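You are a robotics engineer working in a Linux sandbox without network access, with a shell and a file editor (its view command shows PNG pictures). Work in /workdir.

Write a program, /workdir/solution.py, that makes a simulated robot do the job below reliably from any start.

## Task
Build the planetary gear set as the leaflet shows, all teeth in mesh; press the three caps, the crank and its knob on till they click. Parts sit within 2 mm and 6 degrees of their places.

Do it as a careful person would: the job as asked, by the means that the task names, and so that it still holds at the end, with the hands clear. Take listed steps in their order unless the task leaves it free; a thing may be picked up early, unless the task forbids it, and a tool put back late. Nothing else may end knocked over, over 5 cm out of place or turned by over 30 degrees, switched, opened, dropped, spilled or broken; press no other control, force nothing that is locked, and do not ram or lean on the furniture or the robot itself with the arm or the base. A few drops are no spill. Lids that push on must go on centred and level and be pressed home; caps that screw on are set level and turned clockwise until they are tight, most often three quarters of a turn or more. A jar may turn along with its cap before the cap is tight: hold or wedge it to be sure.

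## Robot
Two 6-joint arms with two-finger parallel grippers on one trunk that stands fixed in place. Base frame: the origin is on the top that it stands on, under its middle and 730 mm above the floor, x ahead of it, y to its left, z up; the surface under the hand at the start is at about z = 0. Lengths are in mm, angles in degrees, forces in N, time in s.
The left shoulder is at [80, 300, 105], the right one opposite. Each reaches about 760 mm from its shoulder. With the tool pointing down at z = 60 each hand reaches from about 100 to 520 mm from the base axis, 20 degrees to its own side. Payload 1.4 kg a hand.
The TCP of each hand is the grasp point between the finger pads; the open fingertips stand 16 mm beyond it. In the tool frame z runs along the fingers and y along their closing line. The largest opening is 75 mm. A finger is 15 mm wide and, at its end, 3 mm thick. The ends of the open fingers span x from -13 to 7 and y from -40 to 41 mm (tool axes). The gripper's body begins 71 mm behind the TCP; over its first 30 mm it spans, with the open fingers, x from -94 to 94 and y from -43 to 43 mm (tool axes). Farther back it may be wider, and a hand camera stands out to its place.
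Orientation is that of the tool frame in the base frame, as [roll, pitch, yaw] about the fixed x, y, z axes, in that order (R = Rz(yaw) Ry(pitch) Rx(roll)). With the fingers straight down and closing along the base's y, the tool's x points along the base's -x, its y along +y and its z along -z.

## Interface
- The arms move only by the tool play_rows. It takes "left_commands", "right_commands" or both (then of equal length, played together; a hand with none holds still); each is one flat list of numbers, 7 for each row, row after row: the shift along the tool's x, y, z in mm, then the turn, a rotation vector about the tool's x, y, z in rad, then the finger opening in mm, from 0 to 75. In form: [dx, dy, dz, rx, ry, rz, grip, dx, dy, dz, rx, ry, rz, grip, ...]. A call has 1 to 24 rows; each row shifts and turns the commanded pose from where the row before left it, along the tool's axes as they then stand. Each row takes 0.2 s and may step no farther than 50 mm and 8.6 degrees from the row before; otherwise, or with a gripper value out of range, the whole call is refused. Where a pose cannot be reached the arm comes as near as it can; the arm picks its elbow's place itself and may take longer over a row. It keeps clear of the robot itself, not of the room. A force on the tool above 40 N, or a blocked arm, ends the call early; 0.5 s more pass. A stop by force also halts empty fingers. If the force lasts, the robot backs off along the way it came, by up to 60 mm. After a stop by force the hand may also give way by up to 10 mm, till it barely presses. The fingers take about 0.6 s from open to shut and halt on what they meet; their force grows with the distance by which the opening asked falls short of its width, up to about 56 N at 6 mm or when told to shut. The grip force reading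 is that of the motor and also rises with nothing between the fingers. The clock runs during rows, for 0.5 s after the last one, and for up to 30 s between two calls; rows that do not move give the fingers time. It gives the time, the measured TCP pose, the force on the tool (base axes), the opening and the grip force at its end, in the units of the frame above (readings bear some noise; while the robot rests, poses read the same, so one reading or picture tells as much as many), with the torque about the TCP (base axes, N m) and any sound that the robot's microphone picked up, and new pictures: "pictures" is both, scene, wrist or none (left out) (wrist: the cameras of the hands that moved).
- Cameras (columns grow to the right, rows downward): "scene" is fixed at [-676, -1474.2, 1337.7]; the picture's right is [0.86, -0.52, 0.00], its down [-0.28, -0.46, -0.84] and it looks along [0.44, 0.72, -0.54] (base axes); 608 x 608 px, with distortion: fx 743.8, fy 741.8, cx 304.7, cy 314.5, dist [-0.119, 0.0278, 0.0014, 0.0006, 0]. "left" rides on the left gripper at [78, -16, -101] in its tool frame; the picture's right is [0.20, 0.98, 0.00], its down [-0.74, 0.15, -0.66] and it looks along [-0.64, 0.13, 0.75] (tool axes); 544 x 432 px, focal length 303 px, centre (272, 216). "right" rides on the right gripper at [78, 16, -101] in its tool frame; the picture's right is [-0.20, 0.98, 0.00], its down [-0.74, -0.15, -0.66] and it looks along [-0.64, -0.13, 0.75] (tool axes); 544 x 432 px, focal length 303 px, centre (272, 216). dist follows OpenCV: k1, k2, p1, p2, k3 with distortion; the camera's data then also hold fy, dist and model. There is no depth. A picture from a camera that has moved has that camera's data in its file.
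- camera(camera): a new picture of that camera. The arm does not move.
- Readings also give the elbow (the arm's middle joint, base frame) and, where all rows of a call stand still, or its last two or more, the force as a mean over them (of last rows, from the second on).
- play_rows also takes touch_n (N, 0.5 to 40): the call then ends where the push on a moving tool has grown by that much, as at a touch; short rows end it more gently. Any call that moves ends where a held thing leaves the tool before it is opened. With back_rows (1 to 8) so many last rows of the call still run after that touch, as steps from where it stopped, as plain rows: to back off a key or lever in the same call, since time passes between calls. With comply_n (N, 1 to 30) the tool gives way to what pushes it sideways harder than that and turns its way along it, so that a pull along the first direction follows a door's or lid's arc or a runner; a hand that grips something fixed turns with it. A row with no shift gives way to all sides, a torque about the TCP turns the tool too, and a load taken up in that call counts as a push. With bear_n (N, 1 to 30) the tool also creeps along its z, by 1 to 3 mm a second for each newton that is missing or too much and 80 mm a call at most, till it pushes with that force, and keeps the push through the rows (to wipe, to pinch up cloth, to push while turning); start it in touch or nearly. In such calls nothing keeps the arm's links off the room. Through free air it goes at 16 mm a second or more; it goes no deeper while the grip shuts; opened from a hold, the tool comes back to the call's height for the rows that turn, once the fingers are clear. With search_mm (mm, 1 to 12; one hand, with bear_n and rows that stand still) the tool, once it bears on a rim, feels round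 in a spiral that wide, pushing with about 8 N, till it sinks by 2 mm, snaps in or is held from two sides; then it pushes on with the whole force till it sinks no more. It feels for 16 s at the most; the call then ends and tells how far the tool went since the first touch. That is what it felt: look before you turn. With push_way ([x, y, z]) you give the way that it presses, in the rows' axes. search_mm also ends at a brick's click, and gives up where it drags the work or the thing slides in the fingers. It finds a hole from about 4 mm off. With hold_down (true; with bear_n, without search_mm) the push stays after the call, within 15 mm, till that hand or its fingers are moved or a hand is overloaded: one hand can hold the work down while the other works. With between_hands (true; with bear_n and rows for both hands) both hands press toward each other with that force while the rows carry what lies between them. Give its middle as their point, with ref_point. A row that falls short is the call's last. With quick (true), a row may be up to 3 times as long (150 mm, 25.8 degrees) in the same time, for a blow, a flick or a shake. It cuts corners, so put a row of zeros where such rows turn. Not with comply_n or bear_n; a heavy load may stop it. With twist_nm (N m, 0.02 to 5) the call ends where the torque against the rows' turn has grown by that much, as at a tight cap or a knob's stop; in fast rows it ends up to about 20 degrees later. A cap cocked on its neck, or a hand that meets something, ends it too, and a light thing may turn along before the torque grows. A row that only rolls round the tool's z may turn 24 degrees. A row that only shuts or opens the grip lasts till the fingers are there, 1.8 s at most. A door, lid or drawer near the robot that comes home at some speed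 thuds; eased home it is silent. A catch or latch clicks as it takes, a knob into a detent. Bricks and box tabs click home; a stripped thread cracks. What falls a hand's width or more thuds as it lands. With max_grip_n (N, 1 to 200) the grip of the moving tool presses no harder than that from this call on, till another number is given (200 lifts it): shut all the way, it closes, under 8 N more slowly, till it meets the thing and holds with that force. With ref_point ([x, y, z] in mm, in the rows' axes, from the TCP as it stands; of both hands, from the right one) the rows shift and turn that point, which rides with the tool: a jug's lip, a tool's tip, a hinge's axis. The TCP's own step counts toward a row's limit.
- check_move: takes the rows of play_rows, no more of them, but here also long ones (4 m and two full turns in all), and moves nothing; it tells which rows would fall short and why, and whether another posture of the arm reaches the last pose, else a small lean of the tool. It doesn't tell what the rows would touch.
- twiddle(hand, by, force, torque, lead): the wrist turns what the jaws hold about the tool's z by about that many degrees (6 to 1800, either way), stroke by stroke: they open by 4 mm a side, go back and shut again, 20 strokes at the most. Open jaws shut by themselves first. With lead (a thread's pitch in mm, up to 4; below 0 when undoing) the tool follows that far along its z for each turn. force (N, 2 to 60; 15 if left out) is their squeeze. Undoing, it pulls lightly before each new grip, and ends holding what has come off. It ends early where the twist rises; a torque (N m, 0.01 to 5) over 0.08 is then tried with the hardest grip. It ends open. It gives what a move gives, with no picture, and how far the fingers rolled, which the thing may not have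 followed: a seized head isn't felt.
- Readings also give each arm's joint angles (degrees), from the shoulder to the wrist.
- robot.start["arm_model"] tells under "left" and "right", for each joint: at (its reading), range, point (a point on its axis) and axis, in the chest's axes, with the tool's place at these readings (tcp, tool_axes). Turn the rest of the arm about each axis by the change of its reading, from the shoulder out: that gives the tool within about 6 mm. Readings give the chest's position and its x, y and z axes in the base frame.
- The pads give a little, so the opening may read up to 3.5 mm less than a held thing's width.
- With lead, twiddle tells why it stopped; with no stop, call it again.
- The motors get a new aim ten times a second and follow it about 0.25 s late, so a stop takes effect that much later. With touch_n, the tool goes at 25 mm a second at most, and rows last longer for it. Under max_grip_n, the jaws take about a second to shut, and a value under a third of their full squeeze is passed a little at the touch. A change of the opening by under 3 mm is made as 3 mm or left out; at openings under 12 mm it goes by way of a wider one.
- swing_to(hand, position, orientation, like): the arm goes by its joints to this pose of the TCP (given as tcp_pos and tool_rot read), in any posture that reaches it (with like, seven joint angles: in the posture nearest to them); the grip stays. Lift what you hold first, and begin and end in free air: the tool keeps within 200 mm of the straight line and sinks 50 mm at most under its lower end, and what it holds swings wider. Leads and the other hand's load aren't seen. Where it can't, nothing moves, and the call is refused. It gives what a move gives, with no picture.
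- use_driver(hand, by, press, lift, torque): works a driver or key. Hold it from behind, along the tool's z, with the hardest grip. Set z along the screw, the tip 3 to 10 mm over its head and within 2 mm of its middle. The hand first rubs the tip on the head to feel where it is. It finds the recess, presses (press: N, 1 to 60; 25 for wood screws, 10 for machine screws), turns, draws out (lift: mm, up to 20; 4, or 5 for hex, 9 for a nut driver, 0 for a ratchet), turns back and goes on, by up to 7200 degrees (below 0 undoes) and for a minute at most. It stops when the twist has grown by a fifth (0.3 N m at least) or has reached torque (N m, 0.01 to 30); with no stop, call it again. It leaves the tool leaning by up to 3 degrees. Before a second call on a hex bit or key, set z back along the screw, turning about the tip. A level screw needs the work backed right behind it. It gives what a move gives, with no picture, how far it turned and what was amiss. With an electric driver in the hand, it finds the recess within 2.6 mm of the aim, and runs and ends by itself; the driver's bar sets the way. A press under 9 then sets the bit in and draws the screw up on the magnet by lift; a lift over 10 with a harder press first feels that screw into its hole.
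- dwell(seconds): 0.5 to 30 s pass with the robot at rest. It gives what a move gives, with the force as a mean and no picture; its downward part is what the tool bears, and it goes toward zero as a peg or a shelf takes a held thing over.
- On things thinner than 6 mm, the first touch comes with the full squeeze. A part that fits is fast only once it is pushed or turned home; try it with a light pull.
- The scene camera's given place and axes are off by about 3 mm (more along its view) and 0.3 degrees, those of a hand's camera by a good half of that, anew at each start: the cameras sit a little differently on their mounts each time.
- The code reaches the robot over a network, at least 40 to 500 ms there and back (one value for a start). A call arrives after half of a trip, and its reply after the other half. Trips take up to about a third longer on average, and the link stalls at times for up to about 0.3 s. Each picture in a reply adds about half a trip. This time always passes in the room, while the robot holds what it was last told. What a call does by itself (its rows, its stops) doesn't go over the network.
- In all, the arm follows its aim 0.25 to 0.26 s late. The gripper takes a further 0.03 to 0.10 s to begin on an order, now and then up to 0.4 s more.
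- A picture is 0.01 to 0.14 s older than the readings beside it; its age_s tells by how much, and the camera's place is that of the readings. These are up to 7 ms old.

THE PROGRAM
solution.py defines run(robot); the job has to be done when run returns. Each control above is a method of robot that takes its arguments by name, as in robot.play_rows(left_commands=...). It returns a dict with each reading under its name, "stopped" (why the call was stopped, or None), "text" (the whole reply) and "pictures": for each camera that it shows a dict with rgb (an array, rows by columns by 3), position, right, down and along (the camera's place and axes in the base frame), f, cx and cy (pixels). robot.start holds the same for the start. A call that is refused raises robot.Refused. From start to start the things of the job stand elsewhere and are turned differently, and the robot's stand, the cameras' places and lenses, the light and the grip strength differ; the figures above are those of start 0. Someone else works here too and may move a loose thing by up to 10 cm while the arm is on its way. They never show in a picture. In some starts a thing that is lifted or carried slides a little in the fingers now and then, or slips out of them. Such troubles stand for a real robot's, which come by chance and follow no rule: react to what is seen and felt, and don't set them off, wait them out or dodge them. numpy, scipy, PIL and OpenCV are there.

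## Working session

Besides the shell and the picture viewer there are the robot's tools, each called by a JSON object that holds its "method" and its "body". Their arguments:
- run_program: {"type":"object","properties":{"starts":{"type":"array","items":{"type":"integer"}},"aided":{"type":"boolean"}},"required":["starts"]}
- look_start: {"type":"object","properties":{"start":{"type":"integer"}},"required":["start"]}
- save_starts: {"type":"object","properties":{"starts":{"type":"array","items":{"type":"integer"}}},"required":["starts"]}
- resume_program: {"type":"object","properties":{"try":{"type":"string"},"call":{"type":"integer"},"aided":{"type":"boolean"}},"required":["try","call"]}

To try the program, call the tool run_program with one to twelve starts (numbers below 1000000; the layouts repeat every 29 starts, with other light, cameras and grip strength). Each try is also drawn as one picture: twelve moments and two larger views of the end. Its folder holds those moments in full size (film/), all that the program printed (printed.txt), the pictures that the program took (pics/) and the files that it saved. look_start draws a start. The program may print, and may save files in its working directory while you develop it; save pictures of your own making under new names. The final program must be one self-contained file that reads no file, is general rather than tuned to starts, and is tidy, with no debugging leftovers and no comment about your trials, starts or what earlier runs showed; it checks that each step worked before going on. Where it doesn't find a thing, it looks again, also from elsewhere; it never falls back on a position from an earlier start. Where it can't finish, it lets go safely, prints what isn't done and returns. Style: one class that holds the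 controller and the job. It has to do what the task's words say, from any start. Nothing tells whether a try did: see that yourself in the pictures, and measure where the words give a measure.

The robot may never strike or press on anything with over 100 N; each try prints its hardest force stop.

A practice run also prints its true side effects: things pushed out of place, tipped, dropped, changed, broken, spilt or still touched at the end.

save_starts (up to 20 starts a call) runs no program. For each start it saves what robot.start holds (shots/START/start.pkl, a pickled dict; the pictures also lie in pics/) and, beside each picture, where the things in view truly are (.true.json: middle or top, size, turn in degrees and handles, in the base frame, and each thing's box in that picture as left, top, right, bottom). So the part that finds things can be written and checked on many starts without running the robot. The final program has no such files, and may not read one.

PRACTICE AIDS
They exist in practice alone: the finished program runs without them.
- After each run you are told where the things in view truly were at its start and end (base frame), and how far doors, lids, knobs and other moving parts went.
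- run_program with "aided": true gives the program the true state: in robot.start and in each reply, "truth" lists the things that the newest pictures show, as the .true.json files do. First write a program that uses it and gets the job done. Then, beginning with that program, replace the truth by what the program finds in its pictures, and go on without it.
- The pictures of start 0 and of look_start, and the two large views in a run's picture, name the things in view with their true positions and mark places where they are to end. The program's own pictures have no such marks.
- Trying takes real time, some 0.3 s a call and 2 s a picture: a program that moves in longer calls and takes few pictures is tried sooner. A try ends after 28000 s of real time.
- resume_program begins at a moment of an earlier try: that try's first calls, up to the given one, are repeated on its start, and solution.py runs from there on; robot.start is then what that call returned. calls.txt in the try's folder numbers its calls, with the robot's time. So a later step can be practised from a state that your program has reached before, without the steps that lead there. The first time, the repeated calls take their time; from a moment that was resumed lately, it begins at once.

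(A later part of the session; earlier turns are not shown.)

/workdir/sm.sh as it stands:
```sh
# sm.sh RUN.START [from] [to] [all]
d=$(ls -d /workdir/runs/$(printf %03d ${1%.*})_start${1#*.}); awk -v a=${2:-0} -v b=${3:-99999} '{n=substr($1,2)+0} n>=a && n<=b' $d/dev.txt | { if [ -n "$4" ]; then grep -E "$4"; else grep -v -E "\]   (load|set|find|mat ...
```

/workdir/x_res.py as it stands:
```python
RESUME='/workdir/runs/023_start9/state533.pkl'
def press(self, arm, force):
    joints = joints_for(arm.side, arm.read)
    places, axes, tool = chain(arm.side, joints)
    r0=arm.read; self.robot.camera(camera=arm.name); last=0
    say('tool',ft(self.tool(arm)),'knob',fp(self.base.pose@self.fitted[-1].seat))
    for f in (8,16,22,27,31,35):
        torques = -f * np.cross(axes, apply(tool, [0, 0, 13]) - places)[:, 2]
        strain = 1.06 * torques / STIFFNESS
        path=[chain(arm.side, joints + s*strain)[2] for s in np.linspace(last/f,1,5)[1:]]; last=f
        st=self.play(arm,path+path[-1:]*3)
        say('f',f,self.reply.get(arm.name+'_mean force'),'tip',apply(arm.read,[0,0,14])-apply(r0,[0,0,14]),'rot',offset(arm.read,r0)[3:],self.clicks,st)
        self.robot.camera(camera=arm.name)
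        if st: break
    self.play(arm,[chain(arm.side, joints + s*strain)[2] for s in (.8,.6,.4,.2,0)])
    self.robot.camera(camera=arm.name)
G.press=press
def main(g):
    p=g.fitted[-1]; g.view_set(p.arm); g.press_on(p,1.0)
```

```bash
cd /workdir && sh sm.sh 26.18 536 680 . | head -80; cat sh.py; cat dbg.py
```

```text
[536 702]   mat [0.42 0.01 0.02 0.1 ]
[536 702]   set (381.2,-16.5,0.4 h89.2 t0.2) 0.99/146 0.89/401 0.92/12 0.82/87 0.74/64 0.92/34 1.00/85 0.00/0 0.90/65 0.89/64 0.90/108 [-61.5, 99.2, -16.7, -138.2, -148.1
[536 702] SEAT crank 0.1 True
[536 702] PLAN crank knob (352.8,-266.8,7.5 h82.1 t90.0) right (355,-253,19 yaw82 pitch-5)  rest (238.6,-9.9,7.5 h82.1 t90.0)
[541 719]   mat [ 0.22 -0.28  0.11 -0.07]
[541 719]   find (353.0,-267.0,7.5 h82.1 t90.0) moved 0.4 [ 0.42 -0.42]
[546 723]   mat [ 0.29 -0.35  0.09 -0.04]
[546 723]   find (353.3,-266.8,7.5 h82.1 t90.0) moved 0.4 [ 0.41 -0.41]
[548 725]   mat [-0.24 -0.21  0.04 -0.26]
[548 725]   find (353.4,-267.6,7.5 h82.1 t90.0) moved 0.9 [ 0.39 -0.39]
[554 730]   load [-0.54 -0.18  0.9   0.03 -1.98 -0.7 ] 1.00/42  [ 0.46 -0.46]
[554 730]   mat [ 0.14 -0.24  0.18 -0.05]
[556 736]   load [ 0.    0.01 -0.86 -0.03 -0.3  -0.31] 0.75/30  [ 0.52 -0.52]
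[556 736]   mat [ 0.2  -0.38  0.16  0.02]
[563 744] PLAN crank knob (239.2,-9.2,7.5 h82.4 t90.0) left (242,11,16 yaw-98 pitch30) 
[568 762]   mat [-0.07  0.12  0.07 -0.13]
[568 762]   find (238.2,-10.1,7.5 h82.4 t90.0) moved 1.3 [ 0.64 -0.64]
[574 767]   mat None
[574 767]   find (238.7,-10.4,7.5 h82.4 t90.0) moved 0.7 [ 0.84 -0.84]
[576 769]   mat None
[576 769]   find (238.7,-9.7,7.5 h82.4 t90.0) moved 0.7 [ 1.07 -1.07]
[590 781]   load [ 0.45  0.16  0.09 -0.06  0.99  0.66] 0.90/18  [ 1.29 -1.29]
[590 781]   mat [-0.09  0.1  -0.01  0.04]
[593 790]   load [ 0.1   0.1  -0.02  0.02 -0.27 -0.77] 1.00/20  [ 1.56 -1.56]
[593 790]   mat [-0.97 -0.35  0.56  0.22]
[593 790]   set (381.1,-15.6,-0.4 h89.0 t0.5) 0.95/92 0.91/286 0.84/16 0.86/62 0.92/22 0.82/14 0.95/41 0.00/0 0.92/66 0.96/64 0.92/58 [-61.1, 99.2, -17.1, -135.2, -147.5,
[598 794]   mat [-0.3  -0.36  0.36 -0.03]
[598 794]   set (380.4,-16.9,-0.0 h88.8 t0.5) 0.90/95 0.92/311 0.27/4 0.83/64 0.94/33 0.67/14 0.89/41 0.00/0 0.88/63 0.90/65 0.97/59 [-61.2, 99.2, -17.2, -136.8, -147.5, 
[610 804]   mat [ 0.18 -0.27  0.3   0.04]
[610 804]   set (381.2,-16.2,0.1 h89.0 t0.4) 0.93/98 0.91/306 0.62/16 0.88/66 0.97/33 0.91/20 0.91/41 0.00/0 0.90/65 0.97/70 0.97/60 [-61.3, 99.2, -17.5, -136.8, -147.5, 
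[618 810]   mat [ 0.27 -0.24  0.28  0.12]
[618 810]   set (381.5,-16.0,0.2 h89.0 t0.4) 0.92/97 0.92/304 0.52/13 0.85/61 0.94/33 0.90/18 0.80/36 0.00/0 0.90/65 0.93/67 0.95/59 [-61.2, 99.2, -17.3, -137.1, -147.5, 
[629 820]   lined (-21.0,31.0,51.0 h-70.8) (341,-39,82 yaw-162 pitch-59) [-0.05  0.51 10.52  0.24  0.04  0.07]
[632 823]   lowered 6.2 [ 0.12 -0.71  6.23 -0.18 -0.24 -0.  ]
[634] >> Setback: the crank knob did not go on.
[636 826]   load [ 0.   -0.08  0.02 -0.06 -0.02 -0.26] 1.00/21  [ 1.82 -1.82]
[636 826]   mat [ 0.13 -0.24  0.21  0.18]
[636 826]   set (381.9,-15.9,0.1 h89.1 t0.4) 0.95/94 0.92/288 0.62/8 0.81/60 0.88/23 0.95/19 0.92/33 0.00/0 0.90/65 0.99/71 0.87/55 [-61.2, 99.2, -17.5, -135.5, -147.5, 1
[642 831]   mat [ 0.03 -0.17  0.19  0.18]
[642 831]   set (381.7,-15.7 h89.1 t0.3) 0.92/98 0.93/314 0.73/16 0.83/60 0.97/33 0.95/18 0.91/41 0.00/0 0.89/64 0.97/70 0.94/58 [-61.2, 99.2, -17.4, -136.7, -147.5, 120.
[654 840]   mat [ 0.19 -0.14  0.14  0.1 ]
[654 840]   set (381.5,-15.9,0.2 h89.0 t0.3) 0.89/93 0.94/319 0.56/14 0.90/70 0.94/33 0.89/17 0.87/39 0.00/0 0.90/65 0.99/71 0.95/60 [-61.2, 99.2, -17.1, -137.2, -147.5, 
[658 844]   mat [ 0.05 -0.11  0.12  0.05]
[658 844]   set (381.2,-16.4,0.1 h89.0 t0.3) 0.90/96 0.94/316 0.54/13 0.89/65 0.94/34 0.90/18 0.86/38 0.00/0 0.89/64 0.97/70 0.98/60 [-61.2, 99.2, -16.9, -137.6, -147.5, 
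[664 849]   lined (-20.8,31.1,51.0 h-71.4) (341,-39,83 yaw-163 pitch-59) [-0.08  0.36 11.55  0.    0.04  0.08]
[667 852]   lowered 6.7 [-0.05 -2.65  6.67 -0.46 -0.67 -0.36]
[673 858]   lowered 6.5 [ 0.25  0.    6.49 -0.21 -0.36  0.16]
[675] >> Setback: the crank knob did not go on.
[677 861]   load [-0.02  0.    0.02 -0.03  0.26 -0.13] 1.00/21  [ 2.08 -2.08]
[677 861]   mat [ 0.22 -0.14  0.12  0.08]
[677 861]   set (381.5,-15.8,0.1 h89.0 t0.2) 0.92/96 0.91/288 0.69/9 0.83/63 0.96/23 0.95/18 0.84/31 0.00/0 0.90/65 0.96/69 0.87/54 [-61.2, 99.2, -16.8, -135.4, -147.5, 1
"sh.py cols half RUN.START n n ..."
from dbg import *
ims=[]
for a in sys.argv[3:]:
    if '.' in a: run=a
    else: ims.append(show(run,int(a),1560//int(sys.argv[1]),int(sys.argv[2])))
sheet(ims,int(sys.argv[1]))
import glob,json,os
exec(open('/workdir/clean.py').read()+open('/workdir/wrap.py').read())
from pic import pics,rundir
src=open('/workdir/off.py').read(); exec(src[src.index('def sheet'):src.index('def svviews')])
class Replay:
    Refused=Exception
    def __init__(s,run,n): s.run=run; s.n=n; s.log=pickle.load(open(run+'/log.pkl','rb')); s.start=s.log[0]; s.files=pics(run)
    def picture(s,n):
        f=s.files[n]; d=json.load(open(f[:-3]+'json')); d['rgb']=cv2.imread(f)[...,::-1].copy(); d.update(s.log[n].get('_cam',{})); return d
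    def camera(s,camera):
        s.n+=1
        while s.n not in s.files: s.n+=1
        return {'pictures':{camera:s.picture(s.n)}}
    def play_rows(s,**k):
        if s.log[s.n+1]['_name']=='play_rows': s.n+=1
        n=s.n
        while s.log[n].get('_name','play_rows')!='play_rows': n-=1
        return s.log[n]
def at(run,n):
    "state before camera call n -> g, arm"
    global P,OUT
    run=rundir(run); r=Replay(run,n-1); P=Proxy(r); P.n=n-1; OUT=sys.stdout
    g=loadstate(f'{run}/look{n-1}.pkl'); return g,g.arms['right' in r.files[n]]
def looks(run): return sorted(pics(rundir(run)))
def gray(v,m,box,size=420):
    w=Record(**v.__dict__); w.image=np.dstack([m*255]*3); return w
def show(run,n,size=390,half=55,inspect=True,gam=.75):
    global OUT
    n=max(k for k in looks(run) if k<=n); g,arm=at(run,n); OUT=open('/dev/null','w')
    try: v=g.inspect(arm) if inspect else g.look(arm)
    except Setback as e: g,arm=at(run,n); OUT=open('/dev/null','w'); v=g.look(arm)
    items=[(fingers(v.opening),v.tool,v.hand*0)]
    if arm.held: items.append((arm.held.kind.shape,v.tool@arm.in_hand,v.hand))
    else: items+=[(p.kind.shape,p.pose,v.hidden) for p in g.loose if math.dist(p.pose[:3,3],v.tool[:3,3])<90]
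    if g.base and math.dist(g.base.pose[:2,3],v.tool[:2,3])<90:
        M=g.members(v,g.base.pose); items+=[(m.kind.shape,g.base.pose@m.seat,m.hidden) for m in M]
    c=project(v,apply(v.tool,[0,0,14])); return overlay(v,items,size,np.r_[c-half,c+half],gam,f'{run} {n}')
```

```bash
cd /workdir && python sh.py 3 50 26.18 590 593 598 618 636 658 && python pic.py 2 1.4 26.18 618 568 2>&1 | tail -2; ls v; cat pic.py | head -40
```

```text
a.png
b.png
fm_left.png
fm_right.png
med_left.png
med_right.png
sc0.png
sc1.png
x
"pic.py run cols scale call[:x0,y0,x1,y1]..."
import sys,glob,os,cv2,numpy as np
def pics(run):
    calls=[int(l.split()[0]) for l in open(run+'/calls.txt') if 'camera' in l]
    files=sorted((f for f in glob.glob(run+'/pics/*.png') if not os.path.basename(f).startswith('000')),key=lambda f:int(os.path.basename(f).split('_')[0]))
    return dict(zip(calls,files))
def rundir(s): return s if '/' in s else glob.glob('/workdir/runs/%03d_start%s'%(int(s.split('.')[0]),s.split('.')[1]))[0]
if __name__=='__main__':
    cols,sc=int(sys.argv[1]),float(sys.argv[2]); ims=[]
    for a in sys.argv[3:]:
        if '.' in a: P=pics(rundir(a)); continue
        n,*c=a.split(':'); n=max(k for k in P if k<=int(n)); im=cv2.imread(P[n])
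        x0,y0,x1,y1=map(int,c[0].split(',')) if c and c[0] else (172,70,372,270) if c else (0,0,544,340)
        im=im[y0:y1,x0:x1][::-1,::-1]; im=(255*(im/255.)**.8).astype('u1')
        im=cv2.resize(im,None,fx=sc,fy=sc,interpolation=cv2.INTER_CUBIC if sc>=1 else cv2.INTER_AREA); cv2.putText(im,str(n),(3,14),0,0.5,(255,0,255),1); ims.append(im)
    H=max(i.shape[0] for i in ims);W=max(i.shape[1] for i in ims)
    ims=[np.pad(i,((0,H-i.shape[0]),(0,W-i.shape[1]),(0,0))) for i in ims]
    while len(ims)%cols: ims.append(ims[0]*0)
    cv2.imwrite('/workdir/v/a.png',np.vstack([np.hstack(ims[i:i+cols]) for i in range(0,len(ims),cols)]))
```

```bash
cd /workdir && cp v/a.png v/b.png; python sh.py 3 50 26.18 590 593 598 618 636 658
```

```text
(no output)
```

View /workdir/v/a.png

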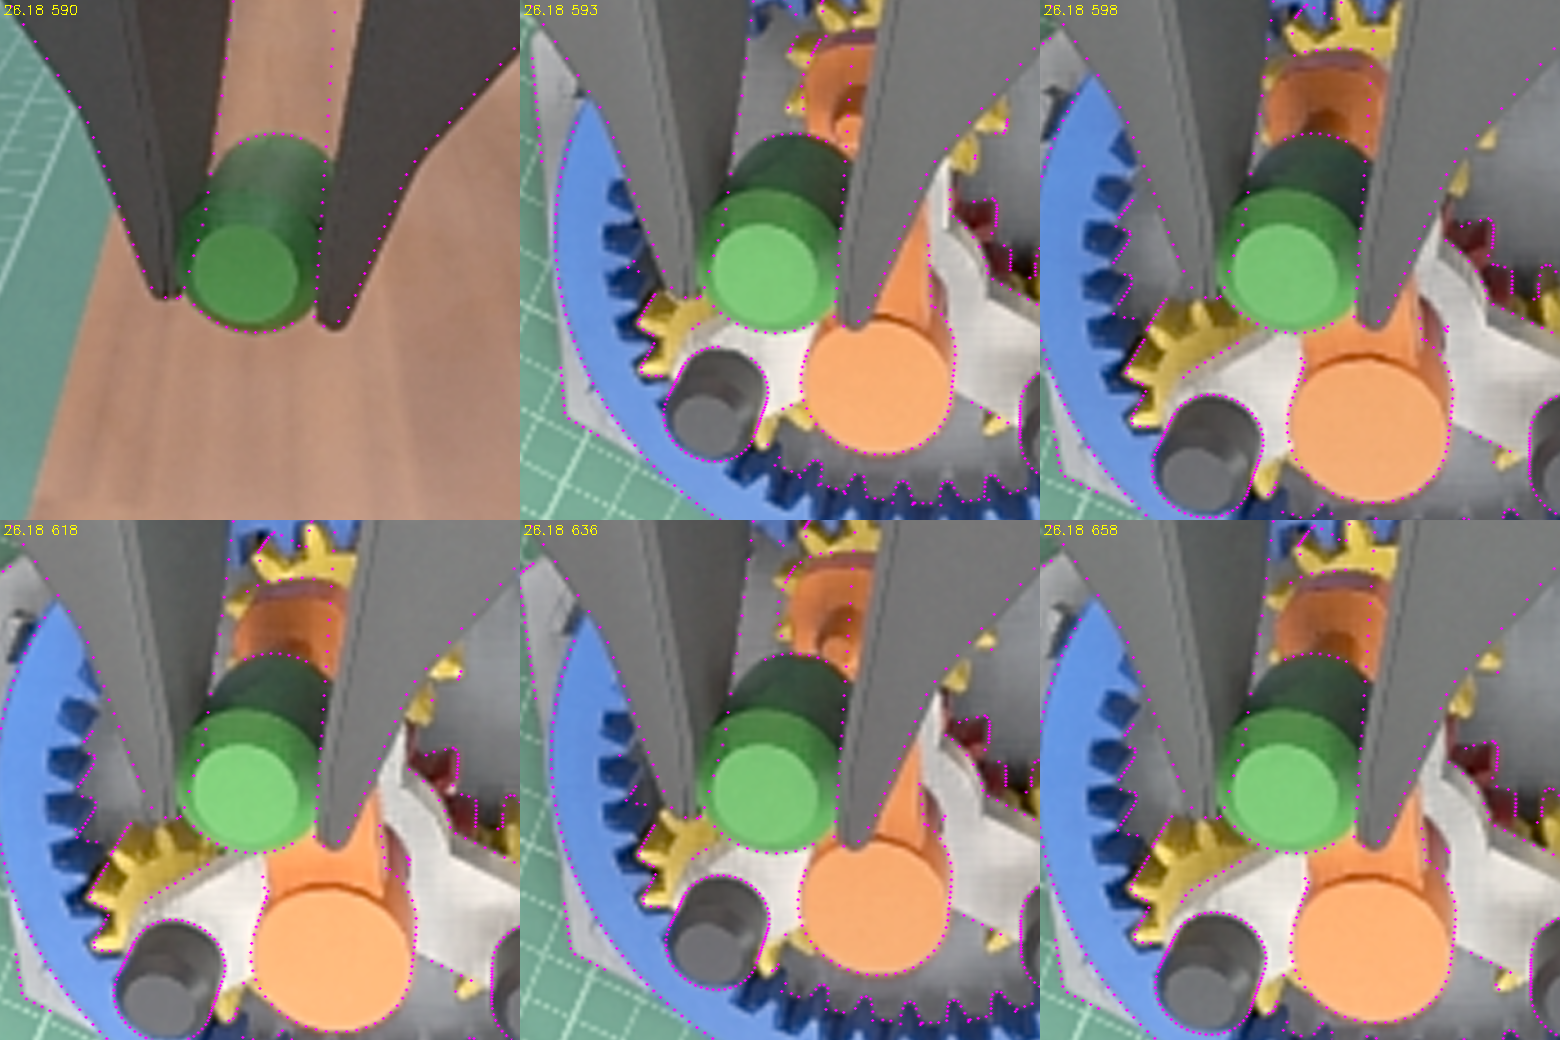

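View /workdir/v/b.png

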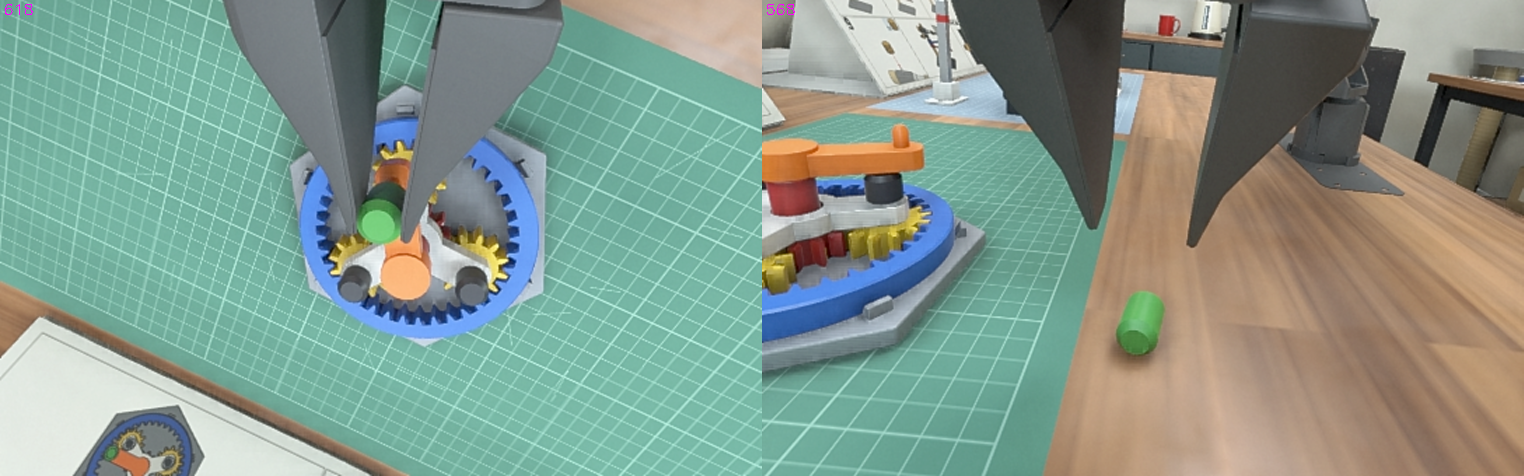

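```bash
cd /workdir && sh sm.sh 26.18 629 9999 "lowered" | awk '{printf "%s %s|", $1, $0}' | sed 's/\[[0-9]* \[[0-9]* [0-9]*\] *lowered//g' | tr '|' '\n' | awk '{print}' | cut -c1-32 | paste - - - -; cat tr.py; python tr.py 26.18 626 636; for s in 16 17 19 20 21; do sh sm.sh 26.$s | grep -A9 -E "lined \(.*,51.0 " | grep -E "lined|lowered|press" | cut -c1-130; done
```

```text
 6.2 [ 0.12 -0.71  6.23 -0.18 -0	 6.7 [-0.05 -2.65  6.67 -0.46 -0	 6.5 [ 0.25  0.    6.49 -0.21 -0	 6.4 [ 0.78 -1.31  6.39 -0.43 -0
 6.5 [ 0.69 -1.48  6.48 -0.61 -0	 6.3 [ 0.24 -1.33  6.26 -0.36 -0	 6.9 [ 0.62 -0.81  6.87 -0.38 -0	 6.6 [-0.05  0.52  6.57 -0.15 -0
 6.6 [ 0.56 -0.64  6.6  -0.39 -0	 6.3 [ 0.35 -1.08  6.3  -0.39 -0	 6.3 [-0.87 -0.2   6.34 -0.24 -0	 6.6 [ 0.61 -0.44  6.59 -0.46 -0
 6.8 [ 0.1   0.12  6.81 -0.16 -0	 5.2 [-0.34 -1.17  5.25 -0.4  -0	 7.2 [ 1.01 -0.38  7.23 -0.28 -0	 6.7 [ 0.44 -0.19  6.67  0.   -0
 5.6 [ 0.66 -0.76  5.65 -0.36 -0	 6.0 [ 1.01 -1.37  6.04 -0.49 -0	 6.4 [-0.07 -0.78  6.4  -0.37 -0	 6.4 [ 1.06 -1.27  6.37 -0.49 -0
 6.3 [ 1.17 -1.67  6.26 -0.4  -0	 6.3 [ 0.3  -0.49  6.28 -0.45 -0	 6.3 [ 0.2  -1.01  6.33 -0.51 -0	 6.6 [ 0.9  -1.78  6.59 -0.29 -0
 6.7 [ 0.76 -1.76  6.66 -0.59 -0	 11.3 [ 0.54 -1.44 11.26 -0.63 -	 6.3 [ 0.72 -0.51  6.34 -0.36  0	
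"tr.py RUN.START a b: tool path relative to call a"
import sys,pickle,numpy as np
from pic import rundir
from scipy.spatial.transform import Rotation as R
np.set_printoptions(precision=1,suppress=True,floatmode='fixed')
A=sys.argv[1:]
while A:
    L=pickle.load(open(rundir(A[0])+'/log.pkl','rb')); a,b=int(A[1]),int(A[2]); print('==',A[0]); A=A[3:]
    h='left' if 'left_commands' in L[a]['_args'] else 'right'
    def P(e):
        r=R.from_euler('xyz',e[h+'_tool_rot'],degrees=True); return np.array(e[h+'_tcp_pos'])+r.apply([0,0,14]),r
    p0,r0=P(L[a])
    for i in range(a-int(0),b+1):
        e=L[i]
        if e['_name']!='play_rows': print(i,'cam'); continue
        p,r=P(e); c=np.array(e['_args'][h+'_commands']).reshape(-1,7)
        print(i,len(c),'cmd',r.apply(c[:,:3].sum(0)),'tip',p-p0,'rot',(r*r0.inv()).as_rotvec(degrees=True),'F',e[h+'_wrist_force'])
== 26.18
626 1 cmd [ 0.2  0.3 -0.1] tip [0.0 0.0 0.0] rot [0.0 0.0 0.0] F [-0.3, -1.2, 0.5]
627 1 cmd [-0.1  0.1  0.9] tip [-1.1 -0.3 -0.4] rot [ 0.2  0.1 -0.3] F [0.4, 4.9, -0.3]
628 1 cmd [0.6 0.3 0.9] tip [0.3 0.7 0.7] rot [ 0.2  0.1 -0.1] F [-0.6, -0.6, -0.6]
629 1 cmd [-0.4 -0.4  0.0] tip [-0.1  0.6  0.5] rot [ 0.3  0.1 -0.1] F [-0.8, -0.1, -0.3]
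630 4 cmd [-0.0 -0.3 -7.9] tip [ 0.3 -1.1 -2.0] rot [-0.2 -0.1 -0.1] F [0.6, 1.2, 0.8]
631 2 cmd [-0.2  0.6 -2.5] tip [ 0.6 -0.6 -3.4] rot [-0.3 -0.0 -0.1] F [-0.2, -2.5, 0.6]
632 1 cmd [-0.3  0.0 -1.4] tip [-0.1 -0.5 -3.8] rot [-0.2 -0.2 -0.1] F [-0.4, 3.1, 1.7]
633 1 cmd [ 0.3 -0.8  4.2] tip [-0.2 -0.1 -2.9] rot [ 0.1 -0.1 -0.1] F [-0.5, 2.1, -0.5]
634 3 cmd [ 0.1  0.0 19.2] tip [ 0.2 -1.5 12.2] rot [ 0.7  0.0 -0.2] F [0.8, 0.2, -1.1]
635 2 cmd [0.1 0.3 0.0] tip [ 0.6 -0.6 13.9] rot [ 0.4  0.0 -0.2] F [0.2, -1.3, -0.6]
636 cam
[553 767]   lined (-14.8,-34.4,51.0 h51.3) (352,75,84 yaw-133 pitch-59) [-0.03 -0.22 12.02 -0.1  -0.02  0.03]
[557 771]   lowered -0.0 [ 0.19  0.29 -0.04 -0.01 -0.07  0.02]
[561 778]   press 20 F [-0.14, -0.78, 18.74] peak [-3.1 -3.5 -8.1] after [-0.7 -1.8 -0.6 -0.4 -0.5 -0.2] 
[564 784]   press 28 F [0.94, -2.33, 27.71] peak [ -3.   -2.5 -10.1] after [ 0.9  1.1  0.4  0.5  0.1 -0.4] 
[583 824]   press 28 F [-0.51, -0.55, 26.57] peak [-4.5 -2.6 -8.5] after [-1.9 -0.5 -1.1  0.1  0.7 -0.1] SNAP
[583 871]   lined (-19.8,32.5,51.0 h-104.3) (411,84,82 yaw85 pitch-59) [ 0.3   0.08 11.62 -0.06  0.13  0.07]
[586 875]   lowered -0.1 [ 0.78  0.23 -0.12 -0.13 -0.11  0.11]
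[590 881]   press 20 F [-0.51, 0.17, 19.25] peak [ -3.4   2.  -10.9] after [-1.9  0.9 -1.1 -0.2  0.8  0.2] 
[593 888]   press 28 F [0.44, 0.21, 26.74] peak [ -3.8   1.5 -14.7] after [-2.8 -0.5 -0.5 -0.6  0.2 -0.3] 
[617 925]   press 28 F [-0.3, -0.98, 26.07] peak [ -3.8   3.  -10.3] after [ 0.5  1.3 -0.2  1.  -0.2 -0.6] SNAP
[598 731]   lined (-21.6,-31.5,51.0 h-64.5) (467,105,83 yaw-143 pitch-56) [ 1.2   0.07 10.46  0.02  0.04 -0.15]
[600 733]   lowered 8.1 [ 1.56 -0.6   8.08 -0.39 -0.83  0.02]
[606 738]   lowered 8.3 [ 1.26 -0.84  8.26 -0.7  -0.72 -0.17]
[614 746]   lowered 7.8 [ 2.01 -1.1   7.81 -0.56 -0.71  0.04]
[620 752]   lowered 1.3 [ 0.5  -0.58  1.31 -0.18 -0.12 -0.06]
[624 758]   press 20 F [0.72, 0.27, 19.87] peak [-1.3 -2.3 -8.8] after [-0.4 -1.5 -2.2  0.1  0.9  0.2] SNAP
[544 845]   lined (37.6,3.3,51.0 h169.4) (224,37,81 yaw62 pitch-60) [ 0.34 -0.05 11.21 -0.12 -0.09  0.09]
[546 847]   lowered 7.2 [ 1.04 -1.64  7.16 -0.82 -0.12  0.1 ]
[554 856]   lowered 7.3 [ 0.39 -1.15  7.33 -0.69 -0.1   0.15]
[561 864]   lowered 7.7 [ 0.41 -1.49  7.67 -0.84  0.05  0.11]
[568 872]   lowered 7.0 [-0.25 -0.91  6.99 -0.58 -0.29 -0.33]
[573 879]   lowered 7.6 [ 0.88 -1.33  7.62 -0.69 -0.3   0.08]
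[579 886]   lowered 7.1 [ 1.27 -0.83  7.14 -0.82 -0.33 -0.03]
[584 892]   lowered -0.2 [ 0.58  0.26 -0.19 -0.01 -0.08  0.17]
[588 899]   press 20 F [0.21, 0.85, 19.4] peak [-0.2  1.7 -6.8] after [ 0.1  0.8 -0.5 -0.2 -0.1  0.3] 
[549 820]   lined (-14.8,34.8,51.0 h38.4) (307,162,83 yaw-125 pitch-58) [-0.01 -0.08 11.62 -0.06 -0.13  0.05]
[551 823]   lowered 7.6 [-0.3   1.5   7.56  0.81 -0.08 -0.2 ]
[559 832]   lowered 7.2 [-0.4   1.97  7.18  0.94  0.1  -0.25]
[563 837]   lowered 7.4 [-0.24  2.78  7.4   0.79  0.4  -0.2 ]
[570 845]   lowered 7.0 [-0.93  1.25  7.    0.51 -0.   -0.17]
[574 850]   lowered 7.1 [-0.28  1.66  7.13  0.68  0.08 -0.01]
[578 855]   lowered 7.2 [-0.47  2.05  7.21  0.78 -0.11 -0.28]
[583 862]   lowered 0.8 [-0.48 -0.16  0.82  0.17  0.03 -0.03]
[587 868]   press 20 F [0.15, 0.16, 18.4] peak [-3.5  0.  -7.8] after [-0.7  0.3 -1.8 -0.7  0.   0.3] SNAP
```

```bash
cd /workdir && cat rs.sh mk.sh ed.py; ls runs/026_start18/*.pkl | grep state | sed 's/.*state//' | sort -n | tr '\n' ' '; cat src/c_vis.py
```

```text
# rs.sh RUN.START N [extra]: build to resume from state N
d=$(ls -d /workdir/runs/$(printf %03d ${1%.*})_start${1#*.}); f=$d/state$2.pkl; ls $f || ls $d | grep state | tr '\n' ' '
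echo "RESUME='$f'" > x_res.py; [ -n "$3" ] && cat $3 >> x_res.py; sh mk.sh x_res.py
cd /workdir; cat src/a_geo.py src/b_parts.py src/c_vis.py src/d_arm.py src/e_job.py src/f_see.py src/g_do.py > clean.py
if [ "$1" = final ]; then cp clean.py solution.py; else cat clean.py wrap.py $1 > solution.py; fi; python -m py_compile solution.py
def sub(f,a,b,n=1):
    f='/workdir/'+f; s=open(f).read(); assert a in s,(f,a); open(f,'w').write(s.replace(a,b) if n==0 else s.replace(a,b,n))
def between(f,a,b,new):
    f='/workdir/'+f; s=open(f).read(); i=s.index(a); j=s.index(b,i) if b else len(s); open(f,'w').write(s[:i]+new+s[j:])
A,B,C,D,E,F,G=['src/'+n+'.py' for n in('a_geo','b_parts','c_vis','d_arm','e_job','f_see','g_do')]
48.pkl 64.pkl 91.pkl 92.pkl 95.pkl 110.pkl 150.pkl 151.pkl 167.pkl 186.pkl 187.pkl 203.pkl 225.pkl 226.pkl 249.pkl 269.pkl 270.pkl 287.pkl 318.pkl 319.pkl 333.pkl 350.pkl 351.pkl 363.pkl 381.pkl 382.pkl 400.pkl 432.pkl 433.pkl 472.pkl 489.pkl 535.pkl 536.pkl 563.pkl 590.pkl 634.pkl 675.pkl 711.pkl 747.pkl 776.pkl 847.pkl 895.pkl 960.pkl 1006.pkl 1024.pkl 1060.pkl 1104.pkl 1151.pkl 1177.pkl 1214.pkl # ---------------------------------------------------------------- pictures


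def camera_pose(picture):
    left, _, right = np.linalg.svd(np.array([picture["right"], picture["down"], picture["along"]]).T)
    return pose(picture["position"], left @ right)


def develop(picture):
    """A view from a hand's picture. The gripper's grey rail gives the white balance."""
    rgb, focal = picture["rgb"], np.array([picture["f"], picture.get("fy", picture["f"])])
    centre = np.array([picture["cx"], picture["cy"]]) - 0.5
    if "dist" in picture:
        rgb = cv2.undistort(rgb, np.vstack([np.c_[np.diag(focal), centre], [0, 0, 1]]), np.array(picture["dist"]))
    white = np.median(rgb[398:428, 180:360].reshape(-1, 3), axis=0) + 1
    return Record(image=(rgb * (white.mean() / white)).astype(np.float32), grey=float(np.median(rgb[:200])) + 1,
                  maps={}, focal=focal, centre=centre)


def backdrop(view):
    """The picture with all small things taken out: the colour of the table around each pixel."""
    if "backdrop" not in view.maps:
        size = view.image.shape[1::-1]
        small = cv2.resize(view.image, None, fx=0.25, fy=0.25, interpolation=cv2.INTER_AREA)
        hidden = cv2.resize(view.hidden, small.shape[1::-1], interpolation=cv2.INTER_AREA) > 0
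        small = small[tuple(ndimage.distance_transform_edt(hidden, return_distances=False, return_indices=True))]
        window = 2 * int(np.clip(7.5 * view.focal[0] / view.pose[2, 3], 7, 18)) + 1
        view.maps["backdrop"] = cv2.resize(cv2.medianBlur(np.clip(small, 0, 255).astype(np.uint8), window),
                                           size).astype(np.float32)
    return view.maps["backdrop"]


def likeness(view, colour):
    """For each pixel, from 0 to 1, how much it looks like the named colour, also under glare."""
    if colour not in view.maps:
        image, table = cv2.GaussianBlur(view.image, (0, 0), 0.7), backdrop(view)
        red, green, blue = cv2.split(image)
        top = np.maximum(np.maximum(red, green), blue) + 8
        low = np.minimum(np.minimum(red, green), blue)
        light = (red + green + blue) / 3 / view.grey
        neutral = ramp(np.maximum(np.maximum(red - blue, (green - red) * 0.9), (blue - red) * 0.7) / top, 0.3, 0.1)

        def orange():
            warmth, behind = (shades @ np.float32([0.5, 0.5, -1]) for shades in (image, table))
            hue = (red - green) / np.maximum(red - blue, 5)
            plain = ramp((red - blue) / top, 0.62, 0.78)
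            standing_out = ramp((warmth - 1.15 * np.maximum(behind, 0)) / top, 0.02, 0.11)
            return (np.maximum(plain, standing_out * ramp((red - blue) / top, 0.25, 0.4))
                    * ramp(hue, 0.26, 0.38) * ramp(hue, 0.95, 0.85))

        def black():
            hue = table - table.mean(axis=2, keepdims=True)
            strength = np.linalg.norm(hue, axis=2) + 1e-3
            brightest = table.max(axis=2) + 8
            darkness = np.take_along_axis(image, table.argmax(axis=2)[..., None], 2)[..., 0] / brightest
            tinted = np.sum(image * hue, axis=2) / strength / top / (strength / brightest + 0.06)
            on_wood = ramp((table[..., 0] - table[..., 2]) / brightest, 0.04, 0.1)
            own = (ramp((top - 8 - low) / (top + 12), 0.5, 0.35)
                   * np.maximum(on_wood, ramp((red - blue) / top, 0.22, 0.1)))
            return np.maximum(ramp(darkness, 0.88, 0.62) * ramp(tinted, 0.75, 0.35), ramp(light, 0.4, 0.2)) * own

        def yellow():
            strength = (np.minimum(red, green) - blue) / top
            pale = ramp(strength, 0.1, 0.22) * ramp((2 * green - red - blue) / top, 0.08, 0.22) * ramp(light, 0.9, 1.2)
            return np.maximum(ramp(strength, 0.26, 0.5), pale)

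        def knob_green():
            behind = np.clip((table[..., 1] - table[..., 2]) / (table.max(axis=2) + 8), 0, 0.16)
            return ramp((green - blue) / top - behind, 0.07, 0.28) * ramp((green - red) / top, 0.08, 0.3)

        rules = {
            "yellow": yellow,
            "red": lambda: ramp(np.minimum(red - 2 * green + blue, red - blue) / top, 0.25, 0.5),
            "blue": lambda: ramp((blue - np.maximum(green, red)) / top, 0.17, 0.36),
            "green": knob_green,
            "orange": orange,
            "vivid orange": lambda: likeness(view, "orange") * ramp((red - blue) / top, 0.52, 0.66),
            "grey": lambda: neutral * ramp(light, 0.1, 0.25),
            "white": lambda: neutral * (0.6 * ramp(light, 0.35, 0.7) + 0.4 * ramp(light, 1.1, 1.7)),
            "black": black,
            "finger": lambda: ramp(light, 1.15, 0.55) * ramp((top - 8 - low) / (top + 12), 0.3, 0.14),
            "mat": lambda: ramp(np.minimum((green - red) / 2, green - blue) / top, 0.0, 0.1),
            "wood": lambda: ramp(np.minimum(red - green, red - blue) / top, 0.06, 0.16),
        }
        view.maps[colour] = rules[colour]().astype(np.float32)
    return view.maps[colour]


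def pixels(view, points):
    """Where points, given in the camera's own axes, show in its picture."""
    return points[..., :2] / np.maximum(points[..., 2:], 5.0) * view.focal + view.centre


def project(view, points):
    return pixels(view, apply(inverse(view.pose), points))


def ground_point(view, pixel, height):
    """Where the line of sight through a pixel comes down to that height."""
    ray = view.pose[:3, :3] @ np.r_[(pixel - view.centre) / view.focal, 1]
    return view.pose[:3, 3] + ray * (height - view.pose[2, 3]) / min(ray[2], -0.02)


def sample(image, places, outside=0.0):
    places = np.asarray(places, np.float32)
    if places.ndim == 2:
        return sample(image, places[:, None], outside)[:, 0]
    return cv2.remap(image, places[..., 0], places[..., 1], cv2.INTER_LINEAR, borderValue=outside)


def cover(view, shape, place):
    """The mask of the pixels that a solid covers."""
    mask = np.zeros(view.image.shape[:2], np.uint8)
    local = inverse(view.pose) @ place
    front = np.sum((inverse(local)[:3, 3] - shape.quads[:, 0]) * shape.facing, axis=1) > 0

    def corners(points):
        return np.round(np.clip(pixels(view, apply(local, points)), -2000, 2000) * 16).astype(np.int32)

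    for quad in corners(shape.quads[front]):
        cv2.fillConvexPoly(mask, quad, 1, shift=4)
    for lid in shape.lids:
        cv2.fillPoly(mask, [corners(loop) for loop in lid], 1, shift=4)
    return mask


def grown(mask, size):
    return cv2.dilate(mask, np.ones((size, size), np.uint8)).astype(np.float32)


def outline(view, shape, place, hidden):
    """The visible outline of a solid: its points (own axes), their pixels and outward normals."""
    local = inverse(view.pose) @ place
    sight = inverse(local)[:3, 3] - shape.points
    rim = np.sum(sight * shape.left, axis=1) * np.sum(sight * shape.right, axis=1) < 0
    points = shape.points[rim]
    spots = pixels(view, apply(local, points))
    along = unit(pixels(view, apply(local, points + 0.1 * shape.along[rim])) - spots)
    normals = np.c_[along[:, 1], -along[:, 0]]
    outward = pixels(view, apply(local, points + 0.1 * (shape.left + shape.right)[rim])) - spots
    normals *= np.where(np.sum(normals * outward, axis=1) < 0, -1, 1)[:, None]
    mask = cover(view, shape, place).astype(np.float32)
    keep = sample(mask, spots + 2.0 * normals) < 0.3
    for step in (-2.5, 2.5):
        keep &= sample(hidden, spots + step * normals, 1.0) < 0.1
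    return points[keep], spots[keep], normals[keep]


def find_edges(view, colour, spots, normals, reach, hidden):
    """Along each normal: how far off the colour's edge lies, in pixels, and how far to trust that."""
    steps = np.arange(-reach - 1.5, reach + 1.6, 0.5)
    lines = spots[:, None] + steps[None, :, None] * normals[:, None]
    profile = sample(likeness(view, colour), lines)
    drop = (profile[:, :-6] - profile[:, 6:]) * (sample(hidden, lines[:, 3:-3], 1.0) < 0.1)
    steps = steps[3:-3]
    best = np.argmax(drop * (1 - 0.5 * (steps / reach) ** 2), axis=1)
    weights = np.maximum(drop, 0) * (np.abs(steps - steps[best, None]) <= 1.5)
    found = weights @ steps / (weights.sum(axis=1) + 1e-6)
    return found, ramp(drop[np.arange(len(best)), best], 0.1, 0.4)


def refine_edges(view, spots, normals, found):
    """Moves each edge to where the pixels are half way between the colours on its two sides."""
    steps = np.linspace(-2.2, 2.2, 11)
    for _ in range(2):
        lines = spots[:, None] + (found[:, None] + steps)[..., None] * normals[:, None]
        shades = sample(view.image, lines)
        shades = shades - shades[:, -1:]
        span = shades[:, 0]
        span = span - 0.7 * span.mean(axis=1, keepdims=True)
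        share = np.einsum("nsc,nc->ns", shades, span)
        share = np.clip(share / (share[:, :1] + 1e-6), -0.2, 1.2)
        found = found + np.clip((share.sum(axis=1) - 5.5) * 0.44, -0.8, 0.8)
    return found


def member(kind, hidden, seat=np.eye(4), play=(0.01, 0.01), home=None):
    """One solid of a group. It may stand off its home by the first play and be turned by the second."""
    return Record(kind=kind, hidden=hidden, seat=seat, play=np.array(play)[[0, 0, 1]],
                  home=seat[:2, 3] if home is None else home, twist=0.0, share=0.0, count=0)


def edge_equations(view, one, place, reach):
    """How far off the picture's edges lie from a member's outline, and how its pose and play move them."""
    own = place @ one.seat
    points, spots, normals = outline(view, one.kind.shape, own, one.hidden)
    if len(points) < 6:
        return None
    found, trust = find_edges(view, one.kind.colour, spots, normals, reach, one.hidden)
    if reach <= 2:
        found = refine_edges(view, spots, normals, found)
    world, camera = apply(own, points), inverse(view.pose)
    local, pull = apply(camera, world), view.focal * normals
    gradient = np.c_[pull, -np.sum(pull * local[:, :2], axis=1) / local[:, 2]] / local[:, 2:] @ camera[:3, :3]
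    whole = np.c_[gradient, np.radians(np.cross(world - place[:3, 3], gradient))]
    play = np.c_[gradient @ place[:3, :2], np.radians(np.cross(world - own[:3, 3], gradient)) @ own[:3, 2]]
    return whole, np.c_[play, np.ones(len(points))], found, trust


def match(view, members, place, slack, reaches=(6, 4, 2.5, 2, 2), axes=np.eye(3), expected=None):
    """Fits the pose of a group of solids to the edges in the picture.

    slack is the spread of the pose about the expected one: three shifts and three turns, along the
    given axes. Each member has four more unknowns: its play, and a blur that widens its outline.
    The result holds the pose, the share of the outline that agrees with it, and what the picture
    alone tells of the pose: its information matrix and the pull that is left.
    """
    expected = place if expected is None else expected
    frame, size = np.kron(np.eye(2), axes), 6 + 4 * len(members)
    prior = np.diag(np.concatenate([np.zeros(6)] + [np.r_[one.play, 0.12] ** -2.0 for one in members]))
    bound = np.pad(frame @ np.diag(1 / np.square(slack)) @ frame.T, (0, size - 6))
    for reach in reaches:
        rows = []
        for index, one in enumerate(members):
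            equations = edge_equations(view, one, place, reach)
            if equations is not None:
                whole, own, found, trust = equations
                rows.append(np.c_[whole, np.pad(own, ((0, 0), (4 * index, size - 10 - 4 * index))), found, trust,
                                  trust * min(1.0, 40 / len(found)), np.full(len(found), index)])
        if not rows:
            return None
        slopes, (found, trust, worth, owner) = np.vstack(rows)[:, :size], np.vstack(rows)[:, size:].T
        strayed = np.concatenate([offset(place, expected)] + [np.r_[one.seat[:2, 3] - one.home, one.twist, 0]
                                                              for one in members])
        noise, step = max(0.3, reach / 7), np.zeros(size)
        for softness in (4, 3, 2, 1.5, 1.5):
            weights = worth / noise ** 2 / (1 + ((found - slopes @ step) / (softness * noise)) ** 2) ** 2
            normal, right = slopes.T * weights @ slopes + prior, slopes.T * weights @ found - prior @ strayed
            step = np.linalg.solve(normal + bound, right - bound @ strayed)
        place = nudged(place, step)
        for one, (x, y, twist, _) in zip(members, step[6:].reshape(-1, 4)):
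            one.seat, one.twist = shift(x, y) @ one.seat @ spin(2, twist), one.twist + twist
    agrees = (np.abs(found - slopes @ step) < 1.0) & (trust > 0.3)
    for index, one in enumerate(members):
        one.count = int(agrees[owner == index].sum())
        one.share = one.count / max(1, np.sum(owner == index))
    left, carry = right - normal @ step, np.linalg.solve(normal[6:, 6:], normal[6:, :6]).T
    return Record(pose=place, share=agrees.mean(), count=int(agrees.sum()), pull=left[:6] - carry @ left[6:],
                  information=normal[:6, :6] - carry @ normal[6:, :6])


def match_grid(view, yaw):
    """Fits the pose of the mat's printed grid, which tells the camera's height and lean very closely.

    The picture is laid flat and cut into tiles; in each, the lines must have the same phase.
    """
    brightness = np.log(view.image.sum(axis=2) + 20)
    mat = np.float32((likeness(view, "mat") > 0.5) & (view.hidden < 0.5))
    place = pose(ground_point(view, view.centre - [0, 30], 0)) @ spin(2, yaw)
    cells = np.moveaxis(np.indices((360, 360, 1)), 0, -1)[:, :, 0] - [180.0, 180, 0]

    def tiles(values):
        return values.reshape(18, 20, 18, 20, -1).mean(axis=(1, 3)).reshape(18 * 18, -1)

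    for reach in (30, 90, 400):
        spots = project(view, apply(place, cells))
        mask, flat = cv2.erode(np.floor(sample(mat, spots)), np.ones((5, 5))), sample(brightness, spots)
        lines = mask * np.clip(flat - cv2.blur(flat * mask, (10, 10)) / (cv2.blur(mask, (10, 10)) + 1e-3), -0.15, 0.15)
        waves = tiles(lines[..., None] * np.exp(-2j * np.pi * cells[..., :2] / GRID_PITCH))
        tile, way = np.nonzero((tiles(mask) > 0.7) & (np.abs(waves) > 0.15 * np.sqrt(tiles(lines ** 2))))
        points, across = apply(place, tiles(cells)[tile]), place[:3, way].T
        rays = points - view.pose[:3, 3]
        across = across - np.outer(np.sum(rays * across, axis=1) / (rays @ place[:3, 2]), place[:3, 2])
        slopes = np.c_[across, np.radians(np.cross(points - place[:3, 3], across))]
        paired = (np.linalg.norm(points[:, None] - points, axis=2) < reach) & (way[:, None] == way)
        one, other = np.nonzero(np.triu(paired, 1))
        if min(np.bincount(way, minlength=2)) < 12 or len(one) < 20:
            return None
        found = np.angle(waves[tile, way][other] / waves[tile, way][one]) * GRID_PITCH / (2 * np.pi)
        slopes, step = slopes[one] - slopes[other], np.zeros(6)
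        noise = np.hypot(*np.linalg.norm(rays, axis=1)[[one, other]]) / 1200
        for softness in (20, 8, 4, 2, 2):
            weights = noise ** -2 / (1 + ((found - slopes @ step) / (softness * noise)) ** 2) ** 2
            normal = slopes.T * weights @ slopes * len(tile) / len(one) / 2
            step = np.linalg.solve(normal + np.diag([1, 1, 0.02, 0.5, 0.5, 0.05]),
                                   slopes.T * weights @ found * len(tile) / len(one) / 2)
        place = nudged(place, step)
    if np.mean(np.abs(found - slopes @ step) < 3 * noise) < 0.75:
        return None
    flat = np.diag([0, 0, 1, 1, 1, 1])
    return Record(pose=place, information=flat @ normal @ flat)


def overlap(view, kind, place, hidden):
    """How well a part's mask and its colour coincide."""
    mask = cover(view, kind.shape, place)
    coloured, free = likeness(view, kind.colour) > 0.4, hidden < 0.5
    inside, around = (mask > 0) & free, (grown(mask, 9) > 0) & free
    return (inside & coloured).sum() / max(1, (inside | around & coloured).sum())


def filled(view, kind, place):
    """How much of the room that a part would take in the picture has its colour."""
    inside = (cover(view, kind.shape, place) > 0) & (view.hidden < 0.5)
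    return likeness(view, kind.colour)[inside].sum() / max(50, inside.sum())


def spills(view, kind, place, former):
    """How much of a held part at this pose shows its colour where it was not in its former pose."""
    inside = (cover(view, kind.shape, place) > 0) & (view.hand < 0.5)
    beyond = inside & (grown(cover(view, kind.shape, former), 3) < 0.5)
    return np.sum(likeness(view, kind.colour)[beyond] > 0.4) / max(200, inside.sum())


def on_table(view, kind, place):
    """How much of what surrounds a part in the picture is green mat or bare wood."""
    mask = cover(view, kind.shape, place)
    around = (grown(mask, 19) > grown(mask, 7)) & (view.hidden < 0.5)
    return np.maximum(likeness(view, "mat"), likeness(view, "wood"))[around].sum() / max(1, around.sum())


def shows(view, kind, place):
    """How much of a part would show in the picture."""
    return np.mean(sample(view.hidden, project(view, apply(place, kind.shape.points[::5])), 1.0) < 0.5)


def guesses(view, kind, blob):
    """The poses on the table that explain a blob best."""
    area = blob.sum()
    centre = np.array(cv2.mean(np.argwhere(blob)[:, None, ::-1].astype(np.float32))[:2])
    scored = []
    for rest in kind.rests:
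        middle = apply(rest, kind.middle)
        period = kind.period if tilt(rest) < 1 else 360
        for yaw in np.arange(0, period, min(15, period / 4)) if period else [0]:
            spot = ground_point(view, centre, middle[2])
            for _ in range(2):
                place = shift(*spot[:2]) @ spin(2, yaw) @ shift(*-middle[:2]) @ rest
                mask = cover(view, kind.shape, place) * (view.hidden < 0.5)
                moments = cv2.moments(mask)
                if not 0.45 < area / max(1, moments["m00"]) < 1.6:
                    break
                shown = np.array([moments["m10"], moments["m01"]]) / moments["m00"]
                spot = spot + ground_point(view, centre, middle[2]) - ground_point(view, shown, middle[2])
            else:
                common = np.count_nonzero(mask & blob)
                scored.append((common / (area + moments["m00"] - common), place))
    scored.sort(key=lambda pair: -pair[0])
    return [place for score, place in scored[:3] if score > max(0.4, scored[0][0] - 0.1)]


def best_match(view, kind, starts, slack, reaches=(10, 6, 4, 2.5, 2, 2)):
    """The best fit of a single part from several starting poses, or None if none is convincing."""
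    fits = []
    for start in starts:
        fit = match(view, [member(kind, view.hidden)], start, slack, reaches)
        if fit and fit.count >= 10 and fit.share > 0.55 and shows(view, kind, fit.pose) > 0.4:
            common = overlap(view, kind, fit.pose, view.hidden)
            fit.score = fit.share * common
            if common > 0.6:
                fits.append(fit)
            if fit.score > 0.8:
                break
    return max(fits, key=lambda fit: fit.score, default=None)


def detect(view, kind, slack):
    """Fits of all parts of a kind that lie on the table in this view."""
    size, fits = np.ptp(kind.shape.points, axis=0).max(), []
    for colour in [kind.colour] + ["vivid orange"] * (kind is CRANK):
        mask = ((likeness(view, colour) > 0.4) & (view.hidden < 0.5)).astype(np.uint8)
        for fit in fits:
            mask[grown(cover(view, kind.shape, fit.pose), 5) > 0] = 0
        count, labels, stats, centres = cv2.connectedComponentsWithStats(
            cv2.morphologyEx(mask, cv2.MORPH_OPEN, np.ones((3, 3), np.uint8)))
        for label in range(1, count):
            distance = np.linalg.norm(ground_point(view, centres[label], 5) - view.pose[:3, 3])
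            span = stats[label, 2:4].max() * distance / view.focal[0]
            if stats[label, 4] >= 25 and distance < 620 and 0.5 < span / size < 2.6:
                fit = best_match(view, kind, guesses(view, kind, labels == label), slack)
                fits += [fit] * (fit is not None)
    return fits


def bore_evidence(view, place, hidden):
    """Above zero if the knob's foot shows its dark bore at this pose, below if it is seen to be closed."""
    facing = unit(place[:3, 3] - view.pose[:3, 3]) @ place[:3, 2]
    inner, outer = (project(view, apply(place, np.c_[circle(radius), np.zeros(24)])) for radius in (1.5, 4.3))
    if facing < 0.3 or sample(hidden, inner, 1.0).max() > 0.1:
        return 0.0
    inner, outer = (sample(view.image[..., 1], spots) + 5 for spots in (inner, outer))
    return (facing - 0.3) * np.clip(math.log(np.median(outer) / np.percentile(inner, 15)) - 0.2, -0.3, 0.3)


def detail_evidence(view, kind, place, hidden):
    """How strongly the picture shows edges where a part's detail has them; NaN if that is hidden."""
    _, spots, normals = outline(view, kind.detail, place, hidden)
    if len(spots) < 15:
        return np.nan
    inner, outer = sample(view.image, spots - normals), sample(view.image, spots + normals)
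    return np.mean(np.sqrt(np.abs(inner - outer).sum(axis=1) / ((inner + outer).sum(axis=1) + 30)))


def twin_evidence(view, kind, place, hidden):
    """How much this picture speaks for each twin of a pose; near pictures count for more."""
    scale = view.focal[0] / np.linalg.norm(place[:3, 3] - view.pose[:3, 3])
    evidence = np.array([bore_evidence(view, place @ twin, hidden) if kind is KNOB
                         else detail_evidence(view, kind, place @ twin, hidden) for twin in kind.twins])
    return np.nan_to_num(evidence - evidence.mean()) * scale ** 2
```

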